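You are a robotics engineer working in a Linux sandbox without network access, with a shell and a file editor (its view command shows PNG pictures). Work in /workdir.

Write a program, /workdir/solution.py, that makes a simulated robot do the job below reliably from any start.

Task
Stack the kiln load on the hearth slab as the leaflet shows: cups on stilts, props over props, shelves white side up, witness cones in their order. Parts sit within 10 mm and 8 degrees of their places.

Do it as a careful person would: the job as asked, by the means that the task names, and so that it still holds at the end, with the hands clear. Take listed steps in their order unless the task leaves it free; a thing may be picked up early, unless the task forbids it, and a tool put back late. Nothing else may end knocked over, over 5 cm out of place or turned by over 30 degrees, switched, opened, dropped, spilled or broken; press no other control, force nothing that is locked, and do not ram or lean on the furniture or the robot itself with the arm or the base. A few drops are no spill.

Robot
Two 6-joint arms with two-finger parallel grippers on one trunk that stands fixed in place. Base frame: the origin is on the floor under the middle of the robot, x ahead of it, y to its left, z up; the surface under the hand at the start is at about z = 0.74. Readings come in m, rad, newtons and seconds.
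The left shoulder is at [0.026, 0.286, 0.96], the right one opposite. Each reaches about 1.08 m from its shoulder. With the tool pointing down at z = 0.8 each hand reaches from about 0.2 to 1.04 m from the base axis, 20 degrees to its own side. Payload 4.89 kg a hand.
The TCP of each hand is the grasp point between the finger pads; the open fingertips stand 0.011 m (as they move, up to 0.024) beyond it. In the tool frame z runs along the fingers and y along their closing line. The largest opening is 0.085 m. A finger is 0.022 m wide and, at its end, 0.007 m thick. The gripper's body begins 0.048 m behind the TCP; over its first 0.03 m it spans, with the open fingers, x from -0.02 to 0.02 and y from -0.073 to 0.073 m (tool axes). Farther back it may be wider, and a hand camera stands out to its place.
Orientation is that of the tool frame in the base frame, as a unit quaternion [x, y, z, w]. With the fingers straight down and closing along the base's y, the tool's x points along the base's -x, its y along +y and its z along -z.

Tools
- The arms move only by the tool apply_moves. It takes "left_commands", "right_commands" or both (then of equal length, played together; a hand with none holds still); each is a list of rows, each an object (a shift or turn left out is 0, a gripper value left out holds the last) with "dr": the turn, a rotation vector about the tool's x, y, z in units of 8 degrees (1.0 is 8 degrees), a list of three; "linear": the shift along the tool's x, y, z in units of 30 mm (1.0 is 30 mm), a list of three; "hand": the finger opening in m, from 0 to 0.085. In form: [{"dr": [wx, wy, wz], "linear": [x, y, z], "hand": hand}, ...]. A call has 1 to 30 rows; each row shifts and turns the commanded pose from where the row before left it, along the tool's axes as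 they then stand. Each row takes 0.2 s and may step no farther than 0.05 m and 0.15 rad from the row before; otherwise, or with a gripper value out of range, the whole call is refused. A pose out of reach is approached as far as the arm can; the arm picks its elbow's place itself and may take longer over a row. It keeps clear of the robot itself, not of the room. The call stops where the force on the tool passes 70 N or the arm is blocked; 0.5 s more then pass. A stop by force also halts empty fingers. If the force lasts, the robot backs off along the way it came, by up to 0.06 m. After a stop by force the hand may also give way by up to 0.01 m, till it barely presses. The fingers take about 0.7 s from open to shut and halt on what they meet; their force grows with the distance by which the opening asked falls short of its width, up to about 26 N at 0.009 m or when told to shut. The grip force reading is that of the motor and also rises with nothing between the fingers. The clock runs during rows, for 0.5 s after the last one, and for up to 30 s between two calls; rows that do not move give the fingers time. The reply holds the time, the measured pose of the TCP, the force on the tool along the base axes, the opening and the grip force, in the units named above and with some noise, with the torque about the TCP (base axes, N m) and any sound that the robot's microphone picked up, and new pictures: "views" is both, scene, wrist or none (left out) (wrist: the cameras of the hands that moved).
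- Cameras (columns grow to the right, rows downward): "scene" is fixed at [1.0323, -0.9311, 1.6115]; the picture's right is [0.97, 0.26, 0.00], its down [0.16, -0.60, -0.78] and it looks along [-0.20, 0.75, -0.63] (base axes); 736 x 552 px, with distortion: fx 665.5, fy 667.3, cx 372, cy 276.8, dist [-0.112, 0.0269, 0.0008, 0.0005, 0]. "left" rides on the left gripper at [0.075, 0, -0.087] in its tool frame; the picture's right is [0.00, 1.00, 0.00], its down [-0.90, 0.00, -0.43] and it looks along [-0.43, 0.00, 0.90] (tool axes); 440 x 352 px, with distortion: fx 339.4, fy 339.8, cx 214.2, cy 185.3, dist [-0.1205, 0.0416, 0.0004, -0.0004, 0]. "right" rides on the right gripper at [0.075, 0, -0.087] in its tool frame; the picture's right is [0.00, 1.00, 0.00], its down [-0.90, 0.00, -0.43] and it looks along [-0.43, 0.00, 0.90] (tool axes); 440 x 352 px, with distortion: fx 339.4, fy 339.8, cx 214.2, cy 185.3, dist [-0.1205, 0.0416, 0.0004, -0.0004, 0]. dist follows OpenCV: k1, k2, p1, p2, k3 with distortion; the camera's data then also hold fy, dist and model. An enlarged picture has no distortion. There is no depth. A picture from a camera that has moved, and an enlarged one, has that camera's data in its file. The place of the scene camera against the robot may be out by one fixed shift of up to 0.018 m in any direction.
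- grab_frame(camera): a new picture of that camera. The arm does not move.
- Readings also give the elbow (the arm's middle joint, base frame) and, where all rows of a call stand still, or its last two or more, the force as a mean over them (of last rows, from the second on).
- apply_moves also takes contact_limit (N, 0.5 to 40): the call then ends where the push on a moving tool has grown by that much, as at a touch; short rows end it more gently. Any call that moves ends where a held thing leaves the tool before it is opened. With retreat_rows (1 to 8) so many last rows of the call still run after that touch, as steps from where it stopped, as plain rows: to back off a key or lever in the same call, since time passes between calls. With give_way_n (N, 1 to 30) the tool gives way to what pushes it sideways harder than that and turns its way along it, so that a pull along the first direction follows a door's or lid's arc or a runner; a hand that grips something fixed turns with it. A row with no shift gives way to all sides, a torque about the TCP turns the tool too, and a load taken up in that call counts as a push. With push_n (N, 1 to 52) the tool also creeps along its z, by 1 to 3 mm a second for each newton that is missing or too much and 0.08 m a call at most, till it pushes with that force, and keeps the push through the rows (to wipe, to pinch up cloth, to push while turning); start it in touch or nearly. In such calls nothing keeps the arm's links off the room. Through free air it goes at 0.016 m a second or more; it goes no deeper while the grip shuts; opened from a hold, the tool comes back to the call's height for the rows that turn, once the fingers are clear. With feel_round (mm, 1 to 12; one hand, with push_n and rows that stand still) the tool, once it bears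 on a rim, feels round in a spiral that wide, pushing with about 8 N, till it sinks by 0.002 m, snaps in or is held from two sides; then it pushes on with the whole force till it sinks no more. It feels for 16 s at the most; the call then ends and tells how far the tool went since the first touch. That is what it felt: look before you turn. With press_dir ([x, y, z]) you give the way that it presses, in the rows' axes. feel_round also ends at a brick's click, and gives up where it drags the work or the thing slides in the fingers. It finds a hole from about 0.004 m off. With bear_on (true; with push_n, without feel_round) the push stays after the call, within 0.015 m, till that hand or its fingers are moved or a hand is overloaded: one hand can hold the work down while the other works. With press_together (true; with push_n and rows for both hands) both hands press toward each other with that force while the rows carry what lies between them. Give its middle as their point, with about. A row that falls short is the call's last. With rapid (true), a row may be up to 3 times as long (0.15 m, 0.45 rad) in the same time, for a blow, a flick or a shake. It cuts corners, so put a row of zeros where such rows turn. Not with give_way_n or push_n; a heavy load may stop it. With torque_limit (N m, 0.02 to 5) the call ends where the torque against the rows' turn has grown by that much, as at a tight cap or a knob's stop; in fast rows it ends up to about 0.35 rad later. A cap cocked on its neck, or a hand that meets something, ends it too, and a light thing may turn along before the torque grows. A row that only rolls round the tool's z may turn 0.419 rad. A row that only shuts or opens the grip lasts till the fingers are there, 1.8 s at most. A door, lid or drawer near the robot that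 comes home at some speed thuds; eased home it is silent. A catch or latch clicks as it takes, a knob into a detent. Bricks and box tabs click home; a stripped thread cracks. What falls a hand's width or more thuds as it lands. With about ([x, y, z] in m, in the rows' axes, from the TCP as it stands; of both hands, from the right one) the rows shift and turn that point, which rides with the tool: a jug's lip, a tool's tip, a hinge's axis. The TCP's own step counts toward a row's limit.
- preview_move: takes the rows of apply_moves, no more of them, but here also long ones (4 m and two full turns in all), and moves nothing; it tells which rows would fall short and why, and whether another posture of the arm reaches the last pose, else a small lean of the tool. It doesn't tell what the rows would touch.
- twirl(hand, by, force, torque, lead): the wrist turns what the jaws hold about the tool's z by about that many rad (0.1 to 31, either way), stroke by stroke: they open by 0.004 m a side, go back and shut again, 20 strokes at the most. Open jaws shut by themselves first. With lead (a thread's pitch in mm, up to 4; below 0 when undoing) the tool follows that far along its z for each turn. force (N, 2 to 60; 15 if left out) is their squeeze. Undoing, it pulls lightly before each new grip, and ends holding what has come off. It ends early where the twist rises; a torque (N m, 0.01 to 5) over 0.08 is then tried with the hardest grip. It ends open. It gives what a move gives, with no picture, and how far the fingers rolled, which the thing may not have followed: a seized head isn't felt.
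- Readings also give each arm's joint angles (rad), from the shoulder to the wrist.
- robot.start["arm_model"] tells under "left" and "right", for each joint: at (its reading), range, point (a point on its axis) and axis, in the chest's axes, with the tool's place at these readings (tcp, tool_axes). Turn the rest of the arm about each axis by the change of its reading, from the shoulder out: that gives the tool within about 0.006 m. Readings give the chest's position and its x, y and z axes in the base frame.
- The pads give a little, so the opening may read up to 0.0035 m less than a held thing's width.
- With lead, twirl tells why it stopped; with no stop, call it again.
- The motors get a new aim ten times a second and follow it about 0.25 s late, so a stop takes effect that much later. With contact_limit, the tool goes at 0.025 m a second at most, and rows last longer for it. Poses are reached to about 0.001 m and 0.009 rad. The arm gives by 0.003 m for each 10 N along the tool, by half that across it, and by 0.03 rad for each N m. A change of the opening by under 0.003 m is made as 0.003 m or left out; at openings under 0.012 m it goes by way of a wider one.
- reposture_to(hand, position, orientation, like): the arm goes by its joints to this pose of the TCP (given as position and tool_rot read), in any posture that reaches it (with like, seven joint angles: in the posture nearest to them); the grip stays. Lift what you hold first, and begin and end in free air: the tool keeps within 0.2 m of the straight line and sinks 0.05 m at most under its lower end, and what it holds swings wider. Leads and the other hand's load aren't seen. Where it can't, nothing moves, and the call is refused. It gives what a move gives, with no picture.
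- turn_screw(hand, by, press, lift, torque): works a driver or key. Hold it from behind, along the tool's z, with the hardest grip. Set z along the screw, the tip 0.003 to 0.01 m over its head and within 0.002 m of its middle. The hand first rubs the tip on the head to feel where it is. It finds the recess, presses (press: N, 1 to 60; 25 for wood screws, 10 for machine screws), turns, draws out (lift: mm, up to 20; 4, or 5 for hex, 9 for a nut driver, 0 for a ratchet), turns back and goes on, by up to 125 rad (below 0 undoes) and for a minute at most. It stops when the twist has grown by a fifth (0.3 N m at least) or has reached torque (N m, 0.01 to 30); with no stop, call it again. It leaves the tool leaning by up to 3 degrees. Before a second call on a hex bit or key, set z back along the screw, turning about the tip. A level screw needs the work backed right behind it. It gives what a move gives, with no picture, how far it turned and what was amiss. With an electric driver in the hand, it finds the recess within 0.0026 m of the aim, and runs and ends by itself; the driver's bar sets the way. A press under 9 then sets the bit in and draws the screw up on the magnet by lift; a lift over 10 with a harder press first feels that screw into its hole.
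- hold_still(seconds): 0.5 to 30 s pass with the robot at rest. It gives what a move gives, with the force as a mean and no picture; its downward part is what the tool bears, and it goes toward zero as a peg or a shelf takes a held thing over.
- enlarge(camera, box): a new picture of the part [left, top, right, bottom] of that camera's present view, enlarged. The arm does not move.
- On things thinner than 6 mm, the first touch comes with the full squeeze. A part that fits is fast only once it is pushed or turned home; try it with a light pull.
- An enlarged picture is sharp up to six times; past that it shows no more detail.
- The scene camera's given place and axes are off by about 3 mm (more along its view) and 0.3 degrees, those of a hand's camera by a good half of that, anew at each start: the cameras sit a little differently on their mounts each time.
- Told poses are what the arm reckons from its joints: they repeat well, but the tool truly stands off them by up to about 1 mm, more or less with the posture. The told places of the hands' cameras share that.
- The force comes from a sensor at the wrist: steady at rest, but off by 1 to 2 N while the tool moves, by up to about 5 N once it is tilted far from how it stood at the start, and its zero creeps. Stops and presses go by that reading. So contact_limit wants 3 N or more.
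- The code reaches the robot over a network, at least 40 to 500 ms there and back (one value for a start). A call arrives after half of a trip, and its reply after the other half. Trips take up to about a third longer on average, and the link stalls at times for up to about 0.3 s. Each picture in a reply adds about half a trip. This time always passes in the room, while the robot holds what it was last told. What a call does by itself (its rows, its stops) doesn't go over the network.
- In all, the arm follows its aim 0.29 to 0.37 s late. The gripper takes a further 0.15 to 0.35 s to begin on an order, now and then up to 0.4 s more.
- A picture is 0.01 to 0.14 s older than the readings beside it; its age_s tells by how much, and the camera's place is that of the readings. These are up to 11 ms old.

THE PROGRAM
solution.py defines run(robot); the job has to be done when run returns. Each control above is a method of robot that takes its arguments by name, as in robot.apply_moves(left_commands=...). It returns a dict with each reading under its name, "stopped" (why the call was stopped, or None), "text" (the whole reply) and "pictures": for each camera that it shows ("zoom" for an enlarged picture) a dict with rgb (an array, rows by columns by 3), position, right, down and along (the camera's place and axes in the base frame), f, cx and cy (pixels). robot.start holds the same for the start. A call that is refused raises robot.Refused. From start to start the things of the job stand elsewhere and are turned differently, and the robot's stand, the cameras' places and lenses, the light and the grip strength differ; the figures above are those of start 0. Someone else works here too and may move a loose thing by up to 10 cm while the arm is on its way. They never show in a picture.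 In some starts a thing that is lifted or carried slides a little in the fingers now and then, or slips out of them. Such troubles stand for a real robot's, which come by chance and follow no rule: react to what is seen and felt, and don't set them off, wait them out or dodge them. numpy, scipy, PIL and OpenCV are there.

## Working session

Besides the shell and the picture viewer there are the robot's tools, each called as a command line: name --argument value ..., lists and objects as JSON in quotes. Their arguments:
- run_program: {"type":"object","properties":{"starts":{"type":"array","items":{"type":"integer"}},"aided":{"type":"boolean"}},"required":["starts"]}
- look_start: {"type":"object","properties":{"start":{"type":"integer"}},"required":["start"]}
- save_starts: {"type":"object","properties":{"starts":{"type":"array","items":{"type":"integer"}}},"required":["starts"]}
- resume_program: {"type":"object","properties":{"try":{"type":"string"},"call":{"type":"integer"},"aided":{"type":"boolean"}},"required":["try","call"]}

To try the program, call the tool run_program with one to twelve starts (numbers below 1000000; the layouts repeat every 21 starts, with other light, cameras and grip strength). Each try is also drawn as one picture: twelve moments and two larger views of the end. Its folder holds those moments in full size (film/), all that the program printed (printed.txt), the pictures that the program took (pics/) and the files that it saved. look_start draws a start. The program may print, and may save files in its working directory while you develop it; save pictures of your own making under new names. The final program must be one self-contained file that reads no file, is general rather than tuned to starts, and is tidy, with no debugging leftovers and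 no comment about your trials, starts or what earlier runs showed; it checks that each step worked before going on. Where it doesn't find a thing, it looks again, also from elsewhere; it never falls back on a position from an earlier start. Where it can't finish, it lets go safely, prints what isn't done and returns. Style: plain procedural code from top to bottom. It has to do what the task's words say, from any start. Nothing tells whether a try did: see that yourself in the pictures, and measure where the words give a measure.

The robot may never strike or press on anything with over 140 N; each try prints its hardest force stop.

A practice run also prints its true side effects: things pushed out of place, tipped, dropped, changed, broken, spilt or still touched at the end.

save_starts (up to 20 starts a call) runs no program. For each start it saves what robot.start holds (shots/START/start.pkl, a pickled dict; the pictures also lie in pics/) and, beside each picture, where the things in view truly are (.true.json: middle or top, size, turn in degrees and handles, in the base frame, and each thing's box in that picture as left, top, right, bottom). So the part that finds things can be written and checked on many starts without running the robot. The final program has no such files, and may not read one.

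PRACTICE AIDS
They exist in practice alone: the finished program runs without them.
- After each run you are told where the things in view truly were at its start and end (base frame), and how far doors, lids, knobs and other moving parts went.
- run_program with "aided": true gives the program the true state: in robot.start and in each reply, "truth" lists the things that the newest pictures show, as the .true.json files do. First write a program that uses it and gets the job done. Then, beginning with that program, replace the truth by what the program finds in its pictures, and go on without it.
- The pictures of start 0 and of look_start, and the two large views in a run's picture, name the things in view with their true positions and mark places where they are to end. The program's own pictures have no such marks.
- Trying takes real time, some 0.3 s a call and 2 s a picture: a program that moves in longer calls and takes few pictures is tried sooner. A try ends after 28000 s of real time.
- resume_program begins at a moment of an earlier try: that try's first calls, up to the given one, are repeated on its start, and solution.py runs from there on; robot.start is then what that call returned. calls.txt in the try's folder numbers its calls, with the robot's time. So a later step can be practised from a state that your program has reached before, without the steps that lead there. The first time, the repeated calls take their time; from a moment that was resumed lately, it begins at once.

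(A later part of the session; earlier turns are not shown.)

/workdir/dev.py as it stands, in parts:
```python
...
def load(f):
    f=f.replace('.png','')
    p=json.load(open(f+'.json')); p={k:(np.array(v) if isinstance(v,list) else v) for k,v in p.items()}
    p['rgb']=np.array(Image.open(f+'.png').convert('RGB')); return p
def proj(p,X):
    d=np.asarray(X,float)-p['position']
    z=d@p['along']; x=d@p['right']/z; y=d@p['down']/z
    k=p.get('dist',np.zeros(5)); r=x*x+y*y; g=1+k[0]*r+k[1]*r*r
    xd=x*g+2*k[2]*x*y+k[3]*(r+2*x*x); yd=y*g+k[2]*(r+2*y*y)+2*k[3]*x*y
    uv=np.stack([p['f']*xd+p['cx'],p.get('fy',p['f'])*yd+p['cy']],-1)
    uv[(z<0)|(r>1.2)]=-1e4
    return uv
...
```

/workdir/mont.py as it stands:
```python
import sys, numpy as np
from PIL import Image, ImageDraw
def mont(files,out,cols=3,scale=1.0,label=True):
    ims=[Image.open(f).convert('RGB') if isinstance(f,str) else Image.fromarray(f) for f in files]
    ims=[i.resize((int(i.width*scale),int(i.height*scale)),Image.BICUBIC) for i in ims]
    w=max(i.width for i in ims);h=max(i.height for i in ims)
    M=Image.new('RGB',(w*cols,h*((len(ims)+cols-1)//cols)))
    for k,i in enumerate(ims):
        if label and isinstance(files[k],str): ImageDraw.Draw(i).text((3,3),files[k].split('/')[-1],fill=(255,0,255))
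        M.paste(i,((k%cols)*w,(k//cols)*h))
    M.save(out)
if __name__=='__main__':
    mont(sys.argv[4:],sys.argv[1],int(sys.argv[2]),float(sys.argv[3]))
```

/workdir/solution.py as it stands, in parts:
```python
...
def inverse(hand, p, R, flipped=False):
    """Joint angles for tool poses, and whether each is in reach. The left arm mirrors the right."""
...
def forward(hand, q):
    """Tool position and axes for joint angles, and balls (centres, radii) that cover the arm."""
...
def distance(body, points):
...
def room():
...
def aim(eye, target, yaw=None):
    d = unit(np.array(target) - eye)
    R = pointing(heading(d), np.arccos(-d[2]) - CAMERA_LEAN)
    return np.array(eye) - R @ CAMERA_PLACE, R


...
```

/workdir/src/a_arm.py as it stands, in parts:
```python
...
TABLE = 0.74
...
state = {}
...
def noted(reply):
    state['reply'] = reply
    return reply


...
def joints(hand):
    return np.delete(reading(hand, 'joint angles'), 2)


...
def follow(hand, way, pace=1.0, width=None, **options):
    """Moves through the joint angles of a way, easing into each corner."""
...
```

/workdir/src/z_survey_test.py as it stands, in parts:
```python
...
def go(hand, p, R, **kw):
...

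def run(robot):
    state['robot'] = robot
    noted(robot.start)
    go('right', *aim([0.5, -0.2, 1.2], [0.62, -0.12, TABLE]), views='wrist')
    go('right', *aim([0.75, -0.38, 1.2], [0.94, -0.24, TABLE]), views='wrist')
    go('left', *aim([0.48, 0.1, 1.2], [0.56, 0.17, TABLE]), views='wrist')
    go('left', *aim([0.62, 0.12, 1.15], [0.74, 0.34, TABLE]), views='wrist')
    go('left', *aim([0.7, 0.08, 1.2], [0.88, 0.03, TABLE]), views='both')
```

View /workdir/tmp/a.png

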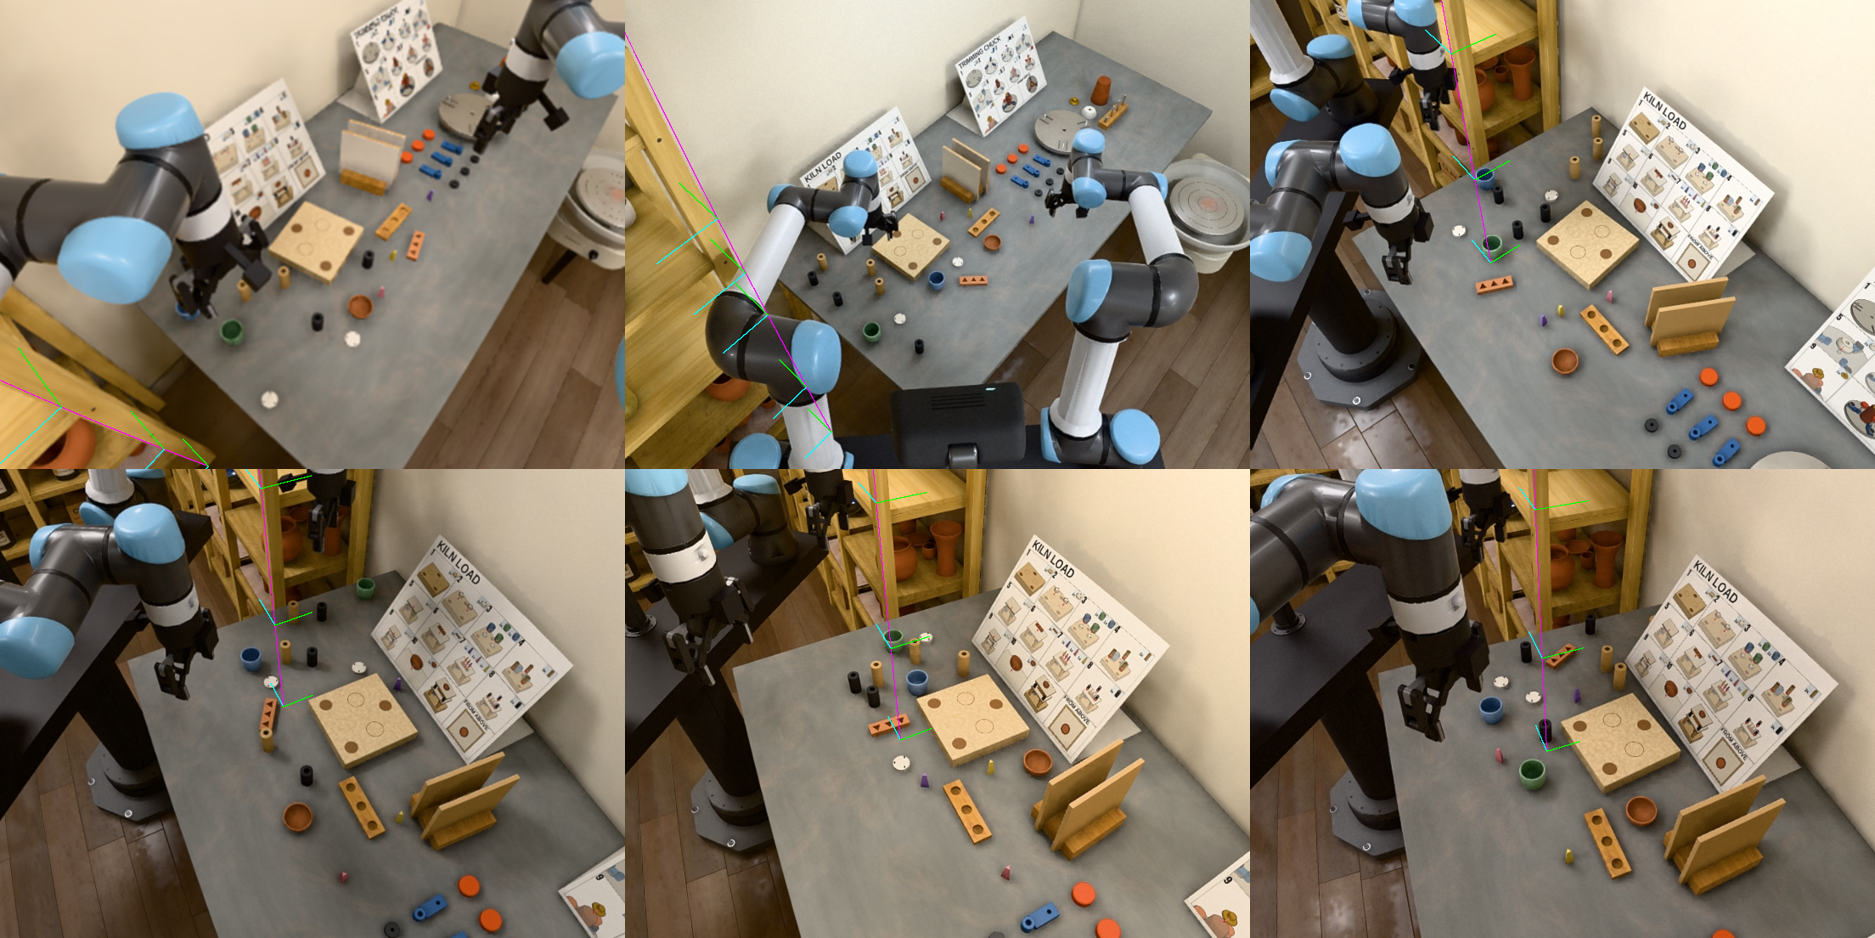

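```bash
cd /workdir; cat > tmp/t.py <<'E'
import sys; sys.path.insert(0,'/workdir')
from dev import *
import solution as S
q3,_=S.inverse('left',*S.aim([0.48, 0.1, 1.2], [0.56, 0.17, .74]))
q4,_=S.inverse('left',*S.aim([0.62, 0.12, 1.15], [0.74, 0.34, .74]))
q5,_=S.inverse('left',*S.aim([0.7, 0.08, 1.2], [0.88, 0.03, .74]))
b=S.room()[2]
for q in np.linspace(q3,q4,11):
    p,R,c,r=S.forward('left',q); d=S.distance(b,c)-r; k=d.argmin()
    print(q,p,round(d[k],4),k,c[k])
for s in range(21):
    d=glob.glob(f'runs/0[01][09]_start{s}')[0]
    fs=sorted(glob.glob(d+'/pics/*_left.json'))
    print(s,[ (f.split('/')[-1][:3],np.round(json.load(open(f))['position'],3).tolist()) for f in fs[1:]], open(d+'/calls.txt').read().split('\n')[2:5])
E
python3 tmp/t.py
```

```text
[0.2213 0.1252 1.5312 1.5276 1.3967 0.9289] [0.5211 0.1359 1.0989] 0.0506 13 [0.4018 0.3359 1.356 ]
[0.218  0.1452 1.5164 1.549  1.4241 0.9618] [0.5353 0.1412 1.0958] 0.0504 13 [0.4102 0.3352 1.3533]
[0.2148 0.1653 1.5016 1.5703 1.4515 0.9948] [0.5494 0.1466 1.0928] 0.0485 12 [0.3894 0.341  1.3533]
[0.2116 0.1853 1.4868 1.5916 1.479  1.0278] [0.5636 0.1521 1.0898] 0.0471 12 [0.3977 0.3403 1.3504]
[0.2083 0.2054 1.472  1.613  1.5064 1.0608] [0.5776 0.1577 1.087 ] 0.0463 12 [0.406  0.3397 1.3474]
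[0.2051 0.2254 1.4572 1.6343 1.5339 1.0938] [0.5916 0.1634 1.0842] 0.0459 11 [0.3851 0.3452 1.3475]
[0.2019 0.2454 1.4423 1.6556 1.5613 1.1268] [0.6056 0.1692 1.0814] 0.0439 11 [0.3933 0.3447 1.3443]
[0.1986 0.2655 1.4275 1.6769 1.5887 1.1598] [0.6194 0.1752 1.0788] 0.0426 11 [0.4015 0.3441 1.3409]
[0.1954 0.2855 1.4127 1.6983 1.6162 1.1928] [0.6331 0.1812 1.0762] 0.042 11 [0.4096 0.3437 1.3373]
[0.1921 0.3056 1.3979 1.7196 1.6436 1.2257] [0.6467 0.1873 1.0738] 0.0412 10 [0.3885 0.349  1.3375]
[0.1889 0.3256 1.3831 1.7409 1.6711 1.2587] [0.6601 0.1935 1.0714] 0.0393 10 [0.3965 0.3485 1.3338]
0 [('003', [0.479, 0.1, 1.202]), ('005', [0.62, 0.119, 1.151]), ('006', [0.699, 0.079, 1.2])] ['3 7.2 s apply_moves', '4 9.2 s apply_moves', '5 12.6 s apply_moves']
1 [('004', [0.481, 0.1, 1.201]), ('005', [0.622, 0.119, 1.151]), ('007', [0.701, 0.08, 1.202])] ['3 8.7 s apply_moves', '4 11.2 s apply_moves', '5 15.2 s apply_moves']
2 [('004', [0.479, 0.099, 1.201]), ('005', [0.62, 0.119, 1.151]), ('007', [0.699, 0.08, 1.202])] ['3 8.7 s apply_moves', '4 10.9 s apply_moves', '5 14.5 s apply_moves']
3 [('004', [0.481, 0.1, 1.2]), ('005', [0.621, 0.121, 1.152]), ('006', [0.7, 0.081, 1.2])] ['3 8.0 s apply_moves', '4 10.2 s apply_moves', '5 13.9 s apply_moves']
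4 [('003', [0.481, 0.099, 1.202]), ('005', [0.621, 0.12, 1.152]), ('006', [0.7, 0.079, 1.201])] ['3 7.2 s apply_moves', '4 9.2 s apply_moves', '5 12.5 s apply_moves']
5 [('003', [0.481, 0.1, 1.201]), ('005', [0.62, 0.119, 1.152]), ('006', [0.7, 0.079, 1.2])] ['3 7.4 s apply_moves', '4 9.4 s apply_moves', '5 12.8 s apply_moves']
6 [('004', [0.481, 0.1, 1.201]), ('005', [0.62, 0.121, 1.151]), ('007', [0.7, 0.081, 1.201])] ['3 8.5 s apply_moves', '4 10.7 s apply_moves', '5 14.2 s apply_moves']
7 [('004', [0.479, 0.099, 1.201]), ('005', [0.619, 0.121, 1.151]), ('006', [0.698, 0.079, 1.201])] ['3 7.9 s apply_moves', '4 10.2 s apply_moves', '5 13.9 s apply_moves']
8 [('004', [0.479, 0.101, 1.201]), ('005', [0.62, 0.121, 1.152]), ('006', [0.698, 0.081, 1.201])] ['3 7.9 s apply_moves', '4 10.1 s apply_moves', '5 13.7 s apply_moves']
9 [('004', [0.479, 0.1, 1.201]), ('005', [0.619, 0.12, 1.151]), ('006', [0.699, 0.08, 1.201])] ['3 7.7 s apply_moves', '4 9.7 s apply_moves', '5 13.1 s apply_moves']
10 [('004', [0.482, 0.1, 1.201]), ('005', [0.62, 0.119, 1.152]), ('007', [0.702, 0.08, 1.201])] ['3 8.8 s apply_moves', '4 11.1 s apply_moves', '5 14.8 s apply_moves']
11 [('004', [0.48, 0.099, 1.202]), ('005', [0.621, 0.12, 1.151]), ('006', [0.701, 0.079, 1.201])] ['3 7.8 s apply_moves', '4 9.9 s apply_moves', '5 13.6 s apply_moves']
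12 [('003', [0.479, 0.099, 1.2]), ('005', [0.62, 0.119, 1.152]), ('006', [0.699, 0.079, 1.201])] ['3 8.1 s apply_moves', '4 10.0 s apply_moves', '5 13.4 s apply_moves']
13 [('004', [0.48, 0.098, 1.201]), ('005', [0.62, 0.119, 1.152]), ('007', [0.698, 0.079, 1.201])] ['3 9.3 s apply_moves', '4 11.7 s apply_moves', '5 15.5 s apply_moves']
14 [('003', [0.48, 0.101, 1.201]), ('005', [0.62, 0.121, 1.151]), ('006', [0.7, 0.08, 1.201])] ['3 7.2 s apply_moves', '4 9.2 s apply_moves', '5 12.6 s apply_moves']
15 [('004', [0.48, 0.101, 1.201]), ('005', [0.622, 0.12, 1.151]), ('006', [0.7, 0.079, 1.201])] ['3 8.0 s apply_moves', '4 10.2 s apply_moves', '5 14.1 s apply_moves']
16 [('004', [0.479, 0.099, 1.201]), ('005', [0.62, 0.121, 1.152]), ('006', [0.699, 0.078, 1.2])] ['3 7.9 s apply_moves', '4 10.0 s apply_moves', '5 13.6 s apply_moves']
17 [('003', [0.479, 0.1, 1.201]), ('005', [0.62, 0.121, 1.151]), ('006', [0.699, 0.08, 1.201])] ['3 7.2 s apply_moves', '4 9.2 s apply_moves', '5 12.5 s apply_moves']
18 [('004', [0.478, 0.1, 1.201]), ('005', [0.508, 0.102, 1.191]), ('007', [0.698, 0.08, 1.202])] ['3 9.2 s apply_moves', '4 11.0 s apply_moves', '5 14.2 s apply_moves']
19 [('003', [0.481, 0.1, 1.201]), ('005', [0.621, 0.12, 1.151]), ('006', [0.7, 0.079, 1.201])] ['3 7.3 s apply_moves', '4 9.3 s apply_moves', '5 12.7 s apply_moves']
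20 [('003', [0.48, 0.099, 1.201]), ('005', [0.62, 0.119, 1.152]), ('006', [0.699, 0.079, 1.201])] ['3 8.3 s apply_moves', '4 10.3 s apply_moves', '5 13.7 s apply_moves']
```

```bash
cd /workdir; python3 - <<'E'
s=open('src/z_survey_test.py').read()
s=s[:s.index('def run(robot)')]+'''def run(robot):
    state['robot'] = robot
    noted(robot.start)
    go('right', *aim([0.55, -0.25, 1.2], [0.36, 0.42, 1.25]), views='wrist')
    go('left', *aim([0.48, 0.1, 1.2], [0.56, 0.17, TABLE]))
    robot.grab_frame(camera='right')
    q3 = joints('left')
    q4, _ = inverse('left', *aim([0.62, 0.12, 1.15], [0.74, 0.34, TABLE]))
    for s in np.arange(1, 11) / 10:
        r = follow('left', [joints('left'), q3 + s * (q4 - q3)], pace=0.3)
        print(s, joints('left'), r['stopped'], r['left_force'], r['left_elbow'])
        if r['stopped']:
            print(r['text'])
            break
    robot.enlarge(camera='right', box=[110, 40, 330, 216])
    robot.grab_frame(camera='right')
'''
open('src/z_t.py','w').write(s)
E
cat src/a_arm.py src/z_t.py > solution.py; python3 -c "
import solution as S, numpy as np
print(S.inverse('right',*S.aim([0.55, -0.25, 1.2], [0.36, 0.42, 1.25])))"
```

```text
(array([-0.14877473,  0.11170989,  1.41699303,  0.71506161,  0.55707456,
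       -2.46553332]), np.True_)
```

run_program --starts '[18]'

```text
start 18: the program ran to its end; ended at 30 s after 15 calls; force stops 0; side effects: none; picture: runs/011_start18/film.png
truly, at the start (base frame, m): hearth slab middle [0.848, -0.005, 0.755], turned -36.0 degrees; tall kiln prop middle [0.713, 0.177, 0.772], turned 155.0 degrees; short kiln prop middle [0.775, -0.125, 0.765], turned 138.0 degrees; tall kiln prop middle [0.759, 0.152, 0.772], turned 101.0 degrees; short kiln prop middle [0.804, 0.32, 0.765], turned 143.0 degrees; tall kiln prop middle [0.74, 0.083, 0.772], turned 117.0 degrees; short kiln prop middle [0.624, 0.015, 0.765], turned 160.0 degrees; kiln stilt middle [0.584, -0.061, 0.746], turned -137.0 degrees; chalky espresso cup middle [0.684, 0.309, 0.761], turned -24.0 degrees; kiln stilt middle [0.47, 0.129, 0.746], turned 140.0 degrees; chalky espresso cup middle [0.616, 0.205, 0.761], turned -152.0 degrees; kiln shelf middle [1.051, -0.164, 0.826], turned 135.0 degrees; kiln shelf middle [1.093, -0.189, 0.826], turned 135.0 degrees; cone holder middle [0.816, -0.26, 0.746], turned -28.0 degrees; witness cone middle [0.782, -0.192, 0.76], turned 85.0 degrees; witness cone middle [0.686, -0.144, 0.76], turned 135.0 degrees
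truly, at the end (base frame, m): hearth slab middle [0.848, -0.005, 0.755], turned -36.0 degrees; tall kiln prop middle [0.713, 0.177, 0.772], turned 155.0 degrees; short kiln prop middle [0.775, -0.125, 0.765], turned 138.0 degrees; tall kiln prop middle [0.759, 0.152, 0.772], turned 101.0 degrees; short kiln prop middle [0.804, 0.32, 0.765], turned 143.0 degrees; tall kiln prop middle [0.74, 0.083, 0.772], turned 117.0 degrees; short kiln prop middle [0.624, 0.015, 0.765], turned 160.0 degrees; kiln stilt middle [0.584, -0.061, 0.746], turned -137.0 degrees; chalky espresso cup middle [0.684, 0.309, 0.761], turned -24.0 degrees; kiln stilt middle [0.47, 0.129, 0.746], turned 140.0 degrees; chalky espresso cup middle [0.616, 0.205, 0.761], turned -152.0 degrees; kiln shelf middle [1.051, -0.164, 0.826], turned 135.0 degrees; kiln shelf middle [1.093, -0.189, 0.826], turned 135.0 degrees; cone holder middle [0.816, -0.26, 0.746], turned -28.0 degrees; witness cone middle [0.782, -0.192, 0.76], turned 85.0 degrees; witness cone middle [0.686, -0.144, 0.76], turned 135.0 degrees
0.1 [0.218 0.147 1.515 1.548 1.424 0.963] None [-0.6, -0.5, 0.5] [0.1189, 0.4, 1.38]
0.2 [0.216 0.162 1.504 1.576 1.452 0.993] None [-0.3, -0.2, 0.3] [0.1257, 0.3981, 1.3791]
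0.3 [0.209 0.185 1.487 1.593 1.477 1.025] None [0.0, 0.0, -0.2] [0.1349, 0.397, 1.3781]
0.4 [0.204 0.206 1.473 1.614 1.504 1.058] None [-0.6, -0.2, 0.2] [0.1431, 0.3959, 1.376]
0.5 [0.206 0.225 1.454 1.632 1.534 1.096] None [0.0, -0.2, 0.2] [0.1519, 0.3941, 1.374]
0.6 [0.202 0.246 1.442 1.655 1.562 1.122] None [0.2, -0.3, 0.2] [0.16, 0.392, 1.372]
0.7 [0.199 0.26  1.435 1.688 1.588 1.161] None [-0.4, -0.1, 0.0] [0.1661, 0.391, 1.3711]
0.8 [0.194 0.288 1.408 1.693 1.616 1.194] None [0.0, -0.3, 0.4] [0.177, 0.39, 1.3678]
0.9 [0.195 0.304 1.401 1.724 1.649 1.23 ] None [0.4, -0.1, -0.3] [0.1841, 0.388, 1.365]
1.0 [0.188 0.325 1.382 1.74  1.669 1.257] None [-0.1, 0.1, 0.0] [0.192, 0.3879, 1.363]
```

```bash
cd /workdir; ls runs/011_start18/pics; python3 mont.py tmp/a.png 2 1.5 runs/011_start18/pics/00[1-9]*.png runs/011_start18/pics/01*.png
```

```text
000_left.json
000_left.png
000_right.json
000_right.png
000_scene.json
000_scene.png
001_right.json
001_right.png
004_right.json
004_right.png
019_zoom.json
019_zoom.png
020_right.json
020_right.png
```

View /workdir/tmp/a.png

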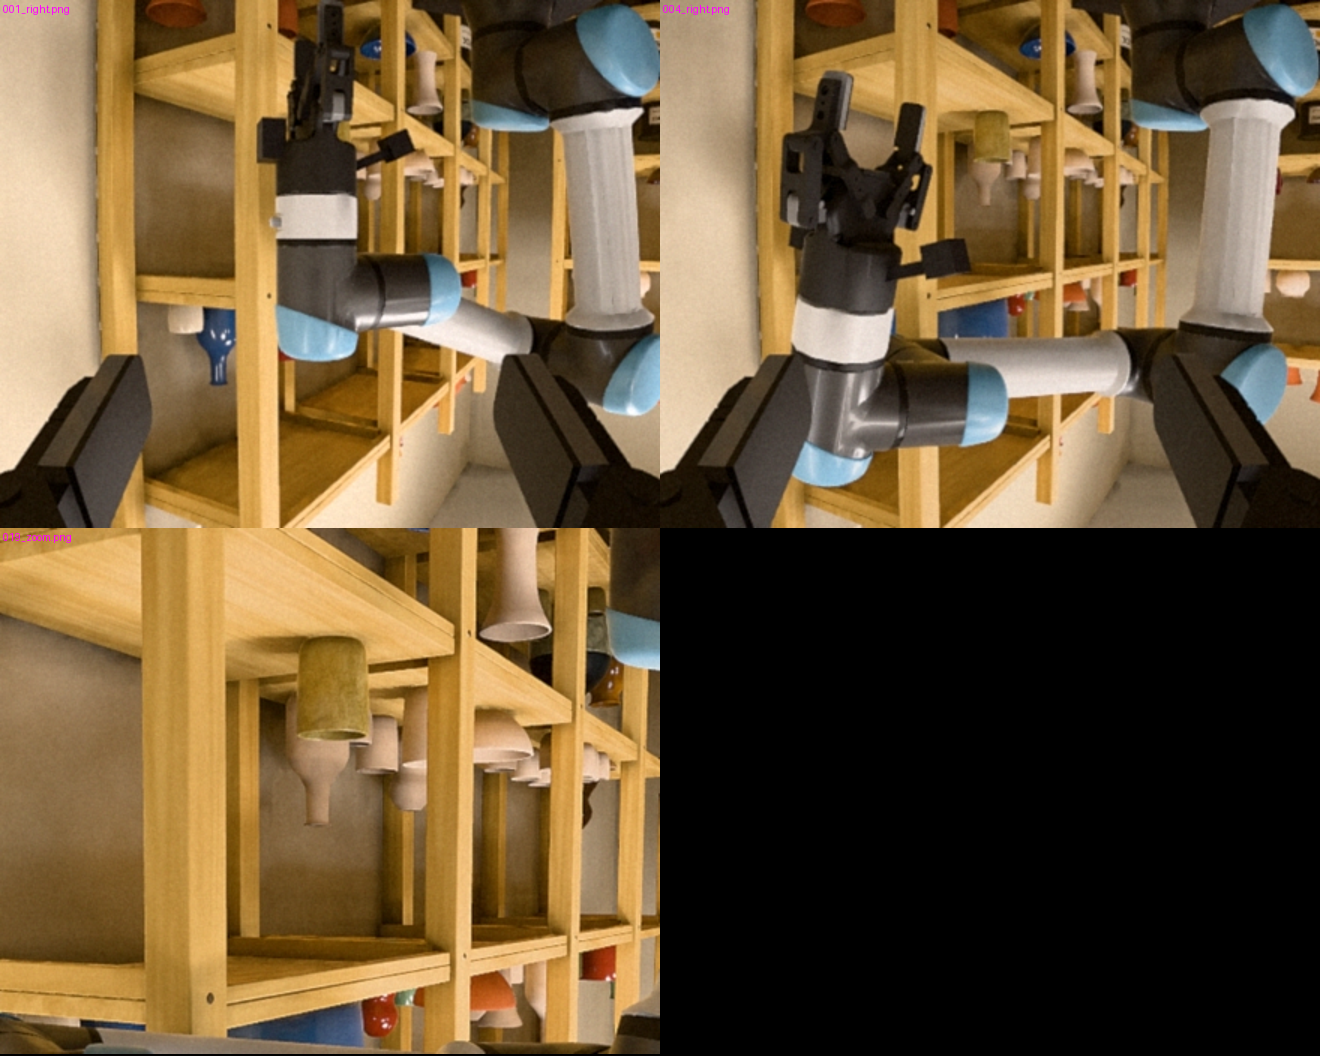

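```bash
cd /workdir; cat runs/006_start0/printed.txt | cut -c1-400 | tail -20; python3 - <<'E'
s=open('src/z_survey_test.py').read()
s=s[:s.index('def run(robot)')]+'''def run(robot):
    state['robot'] = robot
    noted(robot.start)
    go('right', *aim([0.5, -0.2, 1.2], [0.62, -0.12, TABLE]), views='wrist')
    go('right', *aim([0.75, -0.38, 1.2], [0.94, -0.24, TABLE]), views='wrist')
    for k in range(8):
        go('left', *aim([0.48, 0.1, 1.2], [0.56, 0.17, TABLE]), views='wrist' if k == 0 else None)
        t = state['reply']['t']
        go('left', *aim([0.62, 0.12, 1.15], [0.74, 0.34, TABLE]))
        print(k, round(state['reply']['t'] - t, 2), joints('left'))
        if state['reply']['stopped']:
            print(state['reply']['text'])
'''
open('src/z_t.py','w').write(s)
E
cat src/a_arm.py src/z_t.py > solution.py
```

```text
step 0.003 [0.6, -0.0963, 0.9997] [0.0, 1.0, 0.0, 0.0] 15.5
step -0.003 [0.5998, -0.0992, 1.0002] [0.0, 1.0, 0.0, 0.0] 16.4
stepx 0.0003 [0.5999, -0.0992, 1.0] [0.0, 1.0, 0.0, 0.0] 17.7
stepx 0.0003 [0.5999, -0.0992, 1.0001] [0.0, 1.0, 0.0, 0.0] 19.1
stepx 0.0003 [0.599, -0.0994, 1.0] [0.0, 1.0, 0.0, 0.0] 20.4
stepx -0.0003 [0.599, -0.0995, 1.0] [0.0, 1.0, 0.0, 0.0] 21.7
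stepx -0.0003 [0.5997, -0.0992, 0.9998] [0.0, 1.0, 0.0, 0.0] 23.0
stepx -0.0003 [0.5996, -0.0992, 0.9998] [0.0, 1.0, 0.0, 0.0] 24.3
stepx 0.001 [0.5988, -0.0996, 1.0001] [0.0, 1.0, 0.0, 0.0] 25.6
stepx -0.001 [0.5997, -0.0991, 0.9998] [0.0, 1.0, 0.0, 0.0] 26.9
stepx 0.003 [0.5969, -0.099, 0.9999] [0.0, 1.0, 0.0, 0.0] 28.3
stepx -0.003 [0.5995, -0.0994, 0.9999] [0.0, 1.0, 0.0, 0.0] 29.6
stopped stopped in row 4 (left hand): the arm was blocked (forearm on something outside); the commanded pose is now the measured one
left at [0.469  0.1993 1.0649] err [-0.131   0.0586 -0.0863] [ 30.0341 -40.843   71.6518] q [0.127, -0.117, 0.0, 1.883, 1.763, 1.433, -0.122] F [-0.4, 0.1, 0.0] t 31.8
right at [ 0.5995 -0.1004  1.0009] err [-0.0005 -0.0004  0.0009] [0. 0. 0.] q [0.319, 0.333, 0.0, 1.545, 1.878, 1.571, 0.319] F [0.2, 0.2, -0.2] t 32.7
right at [ 0.6005 -0.0999  0.9998] err [ 0.0005  0.0001 -0.0002] [0.081  0.081  0.1621] q [0.319, 0.337, 0.0, 1.543, 1.878, 1.569, -1.253] F [0.0, 0.1, 0.0] t 35.9
0.085 0.0853 0.1 36.8 [0.6005, -0.0999, 0.9998] [0.707, -0.707, -0.001, 0.0]
0.05 0.0505 0.1 38.5 [0.6005, -0.0999, 0.9998] [0.707, -0.707, -0.001, 0.0]
0.026 0.026 0.0 40.0 [0.6005, -0.0999, 0.9998] [0.707, -0.707, -0.001, 0.0]
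0.01 0.0099 0.0 41.5 [0.6005, -0.0999, 0.9998] [0.707, -0.707, -0.001, 0.0]
```

run_program --starts '[18]'

```text
start 18: the program ran to its end; ended at 36 s after 18 calls; force stops 0; side effects: none; picture: runs/012_start18/film.png
truly, at the start (base frame, m): hearth slab middle [0.848, -0.005, 0.755], turned -36.0 degrees; tall kiln prop middle [0.713, 0.177, 0.772], turned 155.0 degrees; short kiln prop middle [0.775, -0.125, 0.765], turned 138.0 degrees; tall kiln prop middle [0.759, 0.152, 0.772], turned 101.0 degrees; short kiln prop middle [0.804, 0.32, 0.765], turned 143.0 degrees; tall kiln prop middle [0.74, 0.083, 0.772], turned 117.0 degrees; short kiln prop middle [0.624, 0.015, 0.765], turned 160.0 degrees; kiln stilt middle [0.584, -0.061, 0.746], turned -137.0 degrees; chalky espresso cup middle [0.684, 0.309, 0.761], turned -24.0 degrees; kiln stilt middle [0.47, 0.129, 0.746], turned 140.0 degrees; chalky espresso cup middle [0.616, 0.205, 0.761], turned -152.0 degrees; kiln shelf middle [1.051, -0.164, 0.826], turned 135.0 degrees; kiln shelf middle [1.093, -0.189, 0.826], turned 135.0 degrees; cone holder middle [0.816, -0.26, 0.746], turned -28.0 degrees; witness cone middle [0.782, -0.192, 0.76], turned 85.0 degrees; witness cone middle [0.686, -0.144, 0.76], turned 135.0 degrees
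truly, at the end (base frame, m): hearth slab middle [0.848, -0.005, 0.755], turned -36.0 degrees; tall kiln prop middle [0.713, 0.177, 0.772], turned 155.0 degrees; short kiln prop middle [0.775, -0.125, 0.765], turned 138.0 degrees; tall kiln prop middle [0.759, 0.152, 0.772], turned 101.0 degrees; short kiln prop middle [0.804, 0.32, 0.765], turned 143.0 degrees; tall kiln prop middle [0.74, 0.083, 0.772], turned 117.0 degrees; short kiln prop middle [0.624, 0.015, 0.765], turned 160.0 degrees; kiln stilt middle [0.584, -0.061, 0.746], turned -137.0 degrees; chalky espresso cup middle [0.684, 0.309, 0.761], turned -24.0 degrees; kiln stilt middle [0.47, 0.129, 0.746], turned 140.0 degrees; chalky espresso cup middle [0.616, 0.205, 0.761], turned -152.0 degrees; kiln shelf middle [1.051, -0.164, 0.826], turned 135.0 degrees; kiln shelf middle [1.093, -0.189, 0.826], turned 135.0 degrees; cone holder middle [0.816, -0.26, 0.746], turned -28.0 degrees; witness cone middle [0.782, -0.192, 0.76], turned 85.0 degrees; witness cone middle [0.686, -0.144, 0.76], turned 135.0 degrees
0, 1.0]]
hardest press of base, trunk or arm so far: 34 N
stops so far: 6
stopped in row 4 (left hand): the arm was blocked; the commanded pose is now the measured one
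stopped in row 4 (left hand): the arm was blocked; the commanded pose is now the measured one
6 1.5 [0.215 0.171 1.494 1.566 1.452 0.997]
t: 31.6
left_position: [0.5508, 0.1459, 1.0928]
left_tool_rot: [-0.382, 0.921, -0.02, -0.075]
left_force: [0.6, 0.2, 0.4]
left_ft_torque: [-0.02, 0.07, 0.01]
left_opening: 0.0852
left_grip_force: 0.0
left_joint angles: [0.215, 0.171, 0.0, 1.494, 1.566, 1.452, 0.997]
left_elbow: [0.129, 0.3979, 1.3791]
right_position: [0.8131, -0.3347, 1.1142]
right_tool_rot: [-0.311, 0.95, 0.005, 0.014]
right_force: [0.3, 0.0, 0.0]
right_ft_torque: [-0.01, 0.04, -0.01]
right_opening: 0.0852
right_grip_force: 0.1
right_joint angles: [-0.072, 0.634, 0.0, 0.805, 1.459, 1.55, -0.703]
right_elbow: [0.312, -0.4309, 1.302]
left joints allow a turn about the tool's z of: [4.014, -1.92]
the left forearm leant on something, up to 25 N
chest position: [-0.0002, -0.0004, 0.9598]
chest axes: [[1.0, 0.0, 0.0002], [0.0, 1.0, 0.0005], [-0.0002, -0.0005, 1.0]]
hardest press of base, trunk or arm so far: 34 N
stops so far: 7
stopped in row 4 (left hand): the arm was blocked; the commanded pose is now the measured one
stopped in row 4 (left hand): the arm was blocked (forearm on something outside); the commanded pose is now the measured one
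7 2.3 [0.239 0.164 1.496 1.564 1.438 1.005]
t: 35.4
left_position: [0.5412, 0.1315, 1.0959]
left_tool_rot: [-0.375, 0.923, -0.026, -0.077]
left_force: [0.0, 0.3, -0.2]
left_ft_torque: [-0.05, 0.03, 0.0]
left_opening: 0.0852
left_grip_force: 0.0
left_joint angles: [0.239, 0.164, 0.0, 1.496, 1.564, 1.438, 1.005]
left_elbow: [0.1261, 0.3969, 1.3791]
right_position: [0.8134, -0.3341, 1.114]
right_tool_rot: [-0.311, 0.95, 0.005, 0.013]
right_force: [0.1, -1.0, 0.6]
right_ft_torque: [0.15, 0.04, 0.01]
right_opening: 0.0852
right_grip_force: 0.0
right_joint angles: [-0.072, 0.634, 0.0, 0.806, 1.459, 1.55, -0.703]
right_elbow: [0.312, -0.4309, 1.302]
left joints allow a turn about the tool's z of: [4.014, -1.92]
the left forearm leant on something, up to 37 N
chest position: [0.0001, 0.0001, 0.9598]
chest axes: [[1.0, 0.0001, -0.0001], [-0.0001, 1.0, 0.0], [0.0001, 0.0, 1.0]]
hardest press of base, trunk or arm so far: 34 N
stops so far: 8
stopped in row 4 (left hand): the arm was blocked (forearm on something outside); the commanded pose is now the measured one
```

```bash
cd /workdir; grep -E "^[0-9] |stopped|leant|hardest|left_joint" runs/012_start18/printed.txt; cat runs/012_start18/calls.txt | head -8; cat runs/011_start18/calls.txt | head -5
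```

```text
stopped in row 4 (left hand): the arm was blocked (forearm on something outside); the commanded pose is now the measured one
0 1.7 [0.216 0.162 1.501 1.557 1.44  0.986]
left_joint angles: [0.216, 0.162, 0.0, 1.501, 1.557, 1.44, 0.986]
the left forearm leant on something, up to 31 N
stopped in row 4 (left hand): the arm was blocked (forearm on something outside); the commanded pose is now the measured one
stopped in row 4 (left hand): the arm was blocked; the commanded pose is now the measured one
1 2.4 [0.237 0.173 1.489 1.557 1.442 1.004]
left_joint angles: [0.237, 0.173, 0.0, 1.489, 1.557, 1.442, 1.004]
the left forearm leant on something, up to 31 N
hardest press of base, trunk or arm so far: 34 N
stopped in row 4 (left hand): the arm was blocked; the commanded pose is now the measured one
stopped in row 4 (left hand): the arm was blocked (forearm on something outside); the commanded pose is now the measured one
2 2.4 [0.237 0.169 1.491 1.555 1.435 0.997]
left_joint angles: [0.237, 0.169, 0.0, 1.491, 1.555, 1.435, 0.997]
the left forearm leant on something, up to 29 N
hardest press of base, trunk or arm so far: 34 N
stopped in row 4 (left hand): the arm was blocked (forearm on something outside); the commanded pose is now the measured one
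stopped in row 4 (left hand): the arm was blocked; the commanded pose is now the measured one
3 1.5 [0.216 0.166 1.499 1.56  1.447 0.993]
left_joint angles: [0.216, 0.166, 0.0, 1.499, 1.56, 1.447, 0.993]
the left forearm leant on something, up to 27 N
hardest press of base, trunk or arm so far: 34 N
stopped in row 4 (left hand): the arm was blocked; the commanded pose is now the measured one
stopped in row 4 (left hand): the arm was blocked; the commanded pose is now the measured one
4 1.5 [0.215 0.168 1.501 1.571 1.454 0.995]
left_joint angles: [0.215, 0.168, 0.0, 1.501, 1.571, 1.454, 0.995]
the left forearm leant on something, up to 36 N
hardest press of base, trunk or arm so far: 34 N
stopped in row 4 (left hand): the arm was blocked; the commanded pose is now the measured one
stopped in row 4 (left hand): the arm was blocked; the commanded pose is now the measured one
5 2.4 [0.239 0.162 1.499 1.564 1.438 1.004]
left_joint angles: [0.239, 0.162, 0.0, 1.499, 1.564, 1.438, 1.004]
the left forearm leant on something, up to 26 N
hardest press of base, trunk or arm so far: 34 N
stopped in row 4 (left hand): the arm was blocked; the commanded pose is now the measured one
stopped in row 4 (left hand): the arm was blocked; the commanded pose is now the measured one
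6 1.5 [0.215 0.171 1.494 1.566 1.452 0.997]
left_joint angles: [0.215, 0.171, 0.0, 1.494, 1.566, 1.452, 0.997]
the left forearm leant on something, up to 25 N
hardest press of base, trunk or arm so far: 34 N
stopped in row 4 (left hand): the arm was blocked; the commanded pose is now the measured one
stopped in row 4 (left hand): the arm was blocked (forearm on something outside); the commanded pose is now the measured one
7 2.3 [0.239 0.164 1.496 1.564 1.438 1.005]
left_joint angles: [0.239, 0.164, 0.0, 1.496, 1.564, 1.438, 1.005]
the left forearm leant on something, up to 37 N
hardest press of base, trunk or arm so far: 34 N
stopped in row 4 (left hand): the arm was blocked (forearm on something outside); the commanded pose is now the measured one
1 2.3 s apply_moves
2 5.5 s apply_moves
3 9.2 s apply_moves
4 10.9 s apply_moves
5 12.4 s apply_moves
6 14.8 s apply_moves
7 16.2 s apply_moves
8 18.6 s apply_moves
1 5.3 s apply_moves
2 9.0 s apply_moves
3 9.4 s grab_frame
4 11.5 s apply_moves
5 13.4 s apply_moves
```

View /workdir/runs/012_start18/film.png

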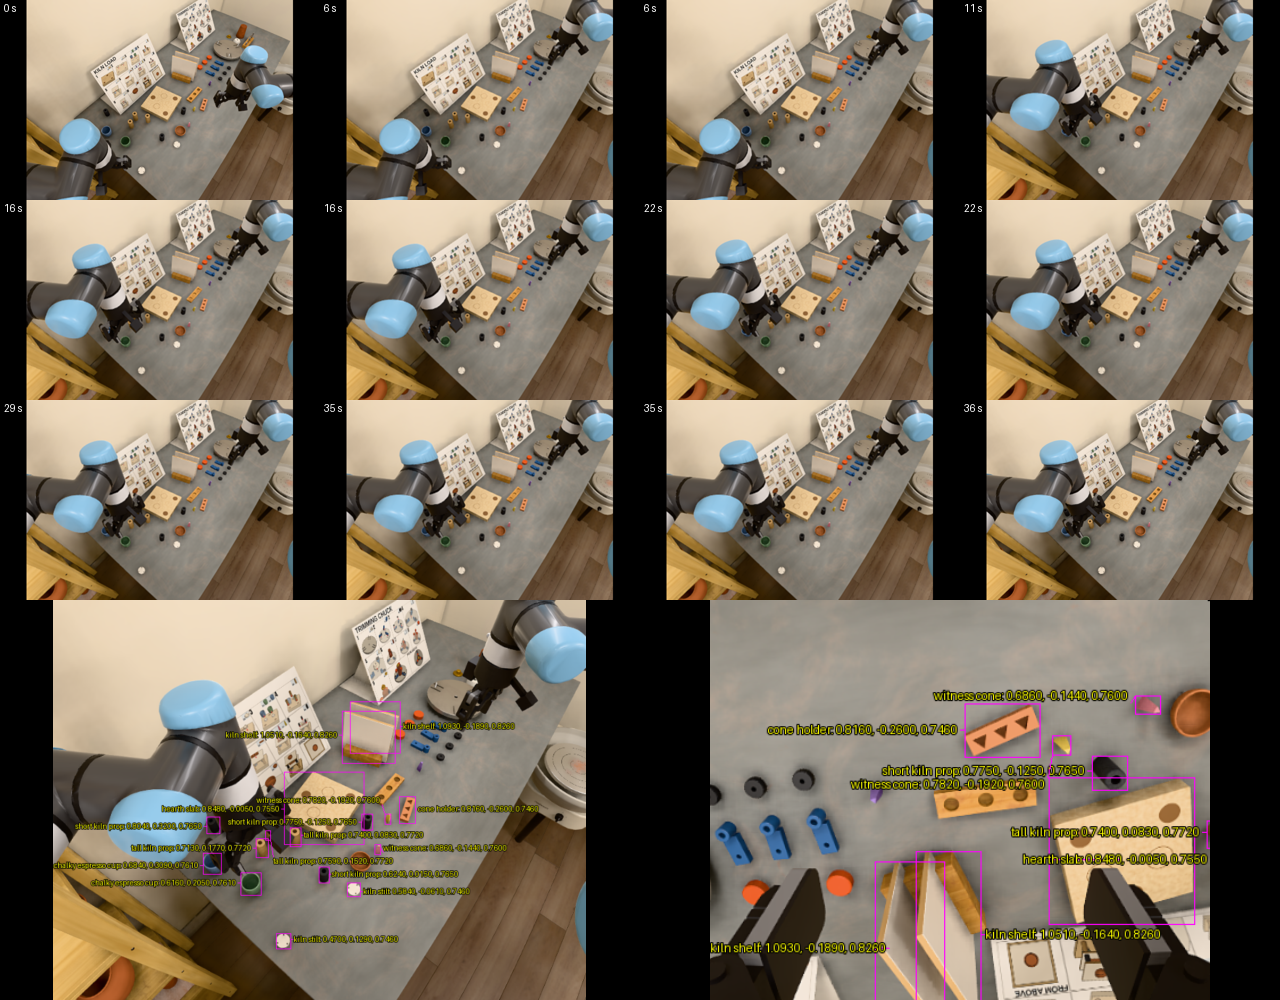

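```bash
cd /workdir; cat > tmp/ov.py <<'E'
import sys; sys.path.insert(0,'/workdir')
from dev import *
import solution as S
out=[]
def line(im,p,A,B,col,k=2):
    for u,v in (proj(p,np.linspace(A,B,3000))+.5)*k:
        if 0<=u<im.shape[1] and 0<=v<im.shape[0]: im[int(v),int(u)]=col
for f,q in [('runs/011_start18/pics/004_right',[0.2213,0.1252,1.5312,1.5276,1.3967,0.9289]),('runs/011_start18/pics/020_right',[0.188,0.325,1.382,1.74,1.669,1.257])]:
    p=load(f)
    im=cv2.resize(p['rgb'],None,fx=2,fy=2,interpolation=cv2.INTER_CUBIC)
    line(im,p,[0.415,0.433,0],[0.415,0.433,2],(255,0,255))
    c,r=S.forward('left',q)[2:]
    for ci,ri in zip(c,r):
        u,v=proj(p,ci[None])[0]; d=(ci-p['position'])@p['along']
        cv2.circle(im,(int(2*u),int(2*v)),int(2*ri*p['f']/d),(0,255,0),1)
    out.append(im[::-1,::-1].copy())
mont(out,'tmp/a.png',2,1.0)
E
python3 tmp/ov.py; grep -n "" runs/012_start18/printed.txt | sed -n 1,30p
```

```text
1:stopped in row 4 (left hand): the arm was blocked (forearm on something outside); the commanded pose is now the measured one
2:0 1.7 [0.216 0.162 1.501 1.557 1.44  0.986]
3:t: 10.9
4:left_position: [0.5449, 0.1431, 1.0941]
5:left_tool_rot: [-0.377, 0.922, -0.024, -0.08]
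6:left_force: [-1.0, -1.1, -0.3]
7:left_ft_torque: [0.1, -0.1, -0.01]
8:left_opening: 0.0852
9:left_grip_force: 0.0
10:left_joint angles: [0.216, 0.162, 0.0, 1.501, 1.557, 1.44, 0.986]
11:left_elbow: [0.1262, 0.3981, 1.379]
12:right_position: [0.8129, -0.3349, 1.1142]
13:right_tool_rot: [-0.311, 0.95, 0.005, 0.014]
14:right_force: [0.0, -0.4, 0.4]
15:right_ft_torque: [0.05, 0.02, -0.01]
16:right_opening: 0.0852
17:right_grip_force: 0.0
18:right_joint angles: [-0.072, 0.634, 0.0, 0.805, 1.459, 1.55, -0.703]
19:right_elbow: [0.312, -0.4309, 1.302]
20:left joints allow a turn about the tool's z of: [4.014, -1.92]
21:the left forearm leant on something, up to 31 N
22:chest position: [-0.0003, -0.0004, 0.9598]
23:chest axes: [[1.0, 0.0, 0.0003], [0.0, 1.0, 0.0006], [-0.0003, -0.0006, 1.0]]
24:stops so far: 1
25:stopped in row 4 (left hand): the arm was blocked (forearm on something outside); the commanded pose is now the measured one
26:stopped in row 4 (left hand): the arm was blocked; the commanded pose is now the measured one
27:1 2.4 [0.237 0.173 1.489 1.557 1.442 1.004]
28:t: 14.8
29:left_position: [0.5442, 0.1329, 1.0942]
30:left_tool_rot: [-0.376, 0.923, -0.022, -0.08]
```

View /workdir/tmp/a.png

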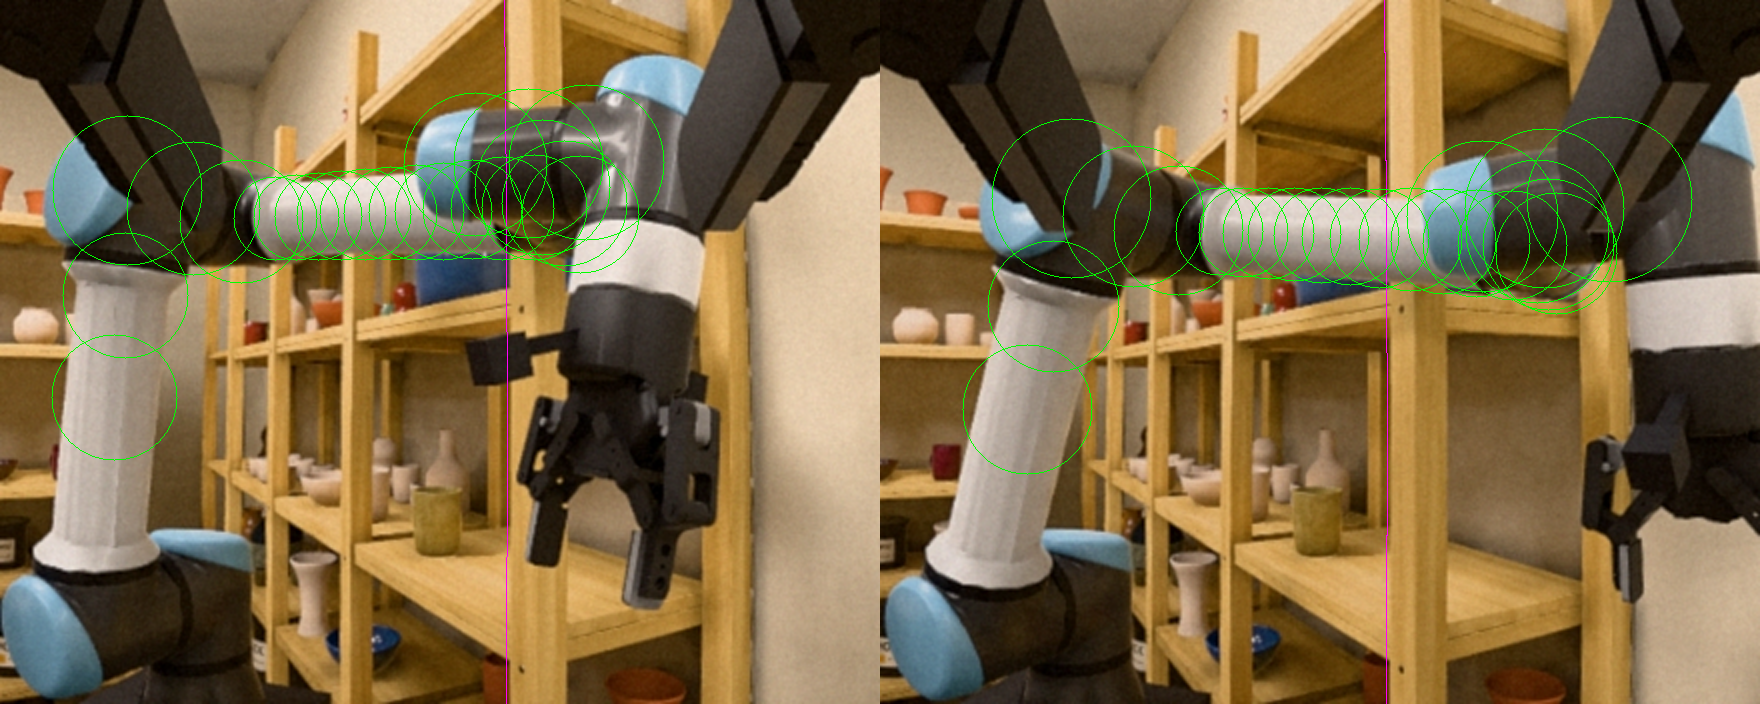

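```bash
cd /workdir; python3 - <<'E'
s=open('src/z_survey_test.py').read()
s=s[:s.index('def run(robot)')]+'''def say(tag):
    r = state['reply']
    print(tag, joints('left'), 'STOP' if r['stopped'] else '', [l for l in r['text'].split('\\n') if 'leant' in l])

def run(robot):
    state['robot'] = robot
    noted(robot.start)
    go('right', *aim([0.75, -0.38, 1.2], [0.94, -0.24, TABLE]))
    go('left', *aim([0.48, 0.1, 1.2], [0.56, 0.17, TABLE])); say('v3')
    q3 = joints('left')
    q4, _ = inverse('left', *aim([0.62, 0.12, 1.15], [0.74, 0.34, TABLE]))
    for s in (.15, .3, .5, 1):
        follow('left', [joints('left'), q3 + s * (q4 - q3)], pace=0.3); say(s)
    e = np.array([0.15, 0, 0, 0, 0, 0])
    follow('left', [joints('left'), q3 + e], pace=0.5); say('back, panned')
    follow('left', [joints('left'), q4 + e]); say('fast, panned')
    follow('left', [joints('left'), q3], pace=0.5); say('back')
    follow('left', [joints('left'), q4]); say('fast')
'''
open('src/z_t.py','w').write(s)
E
cat src/a_arm.py src/z_t.py > solution.py
```

```text
(no output)
```

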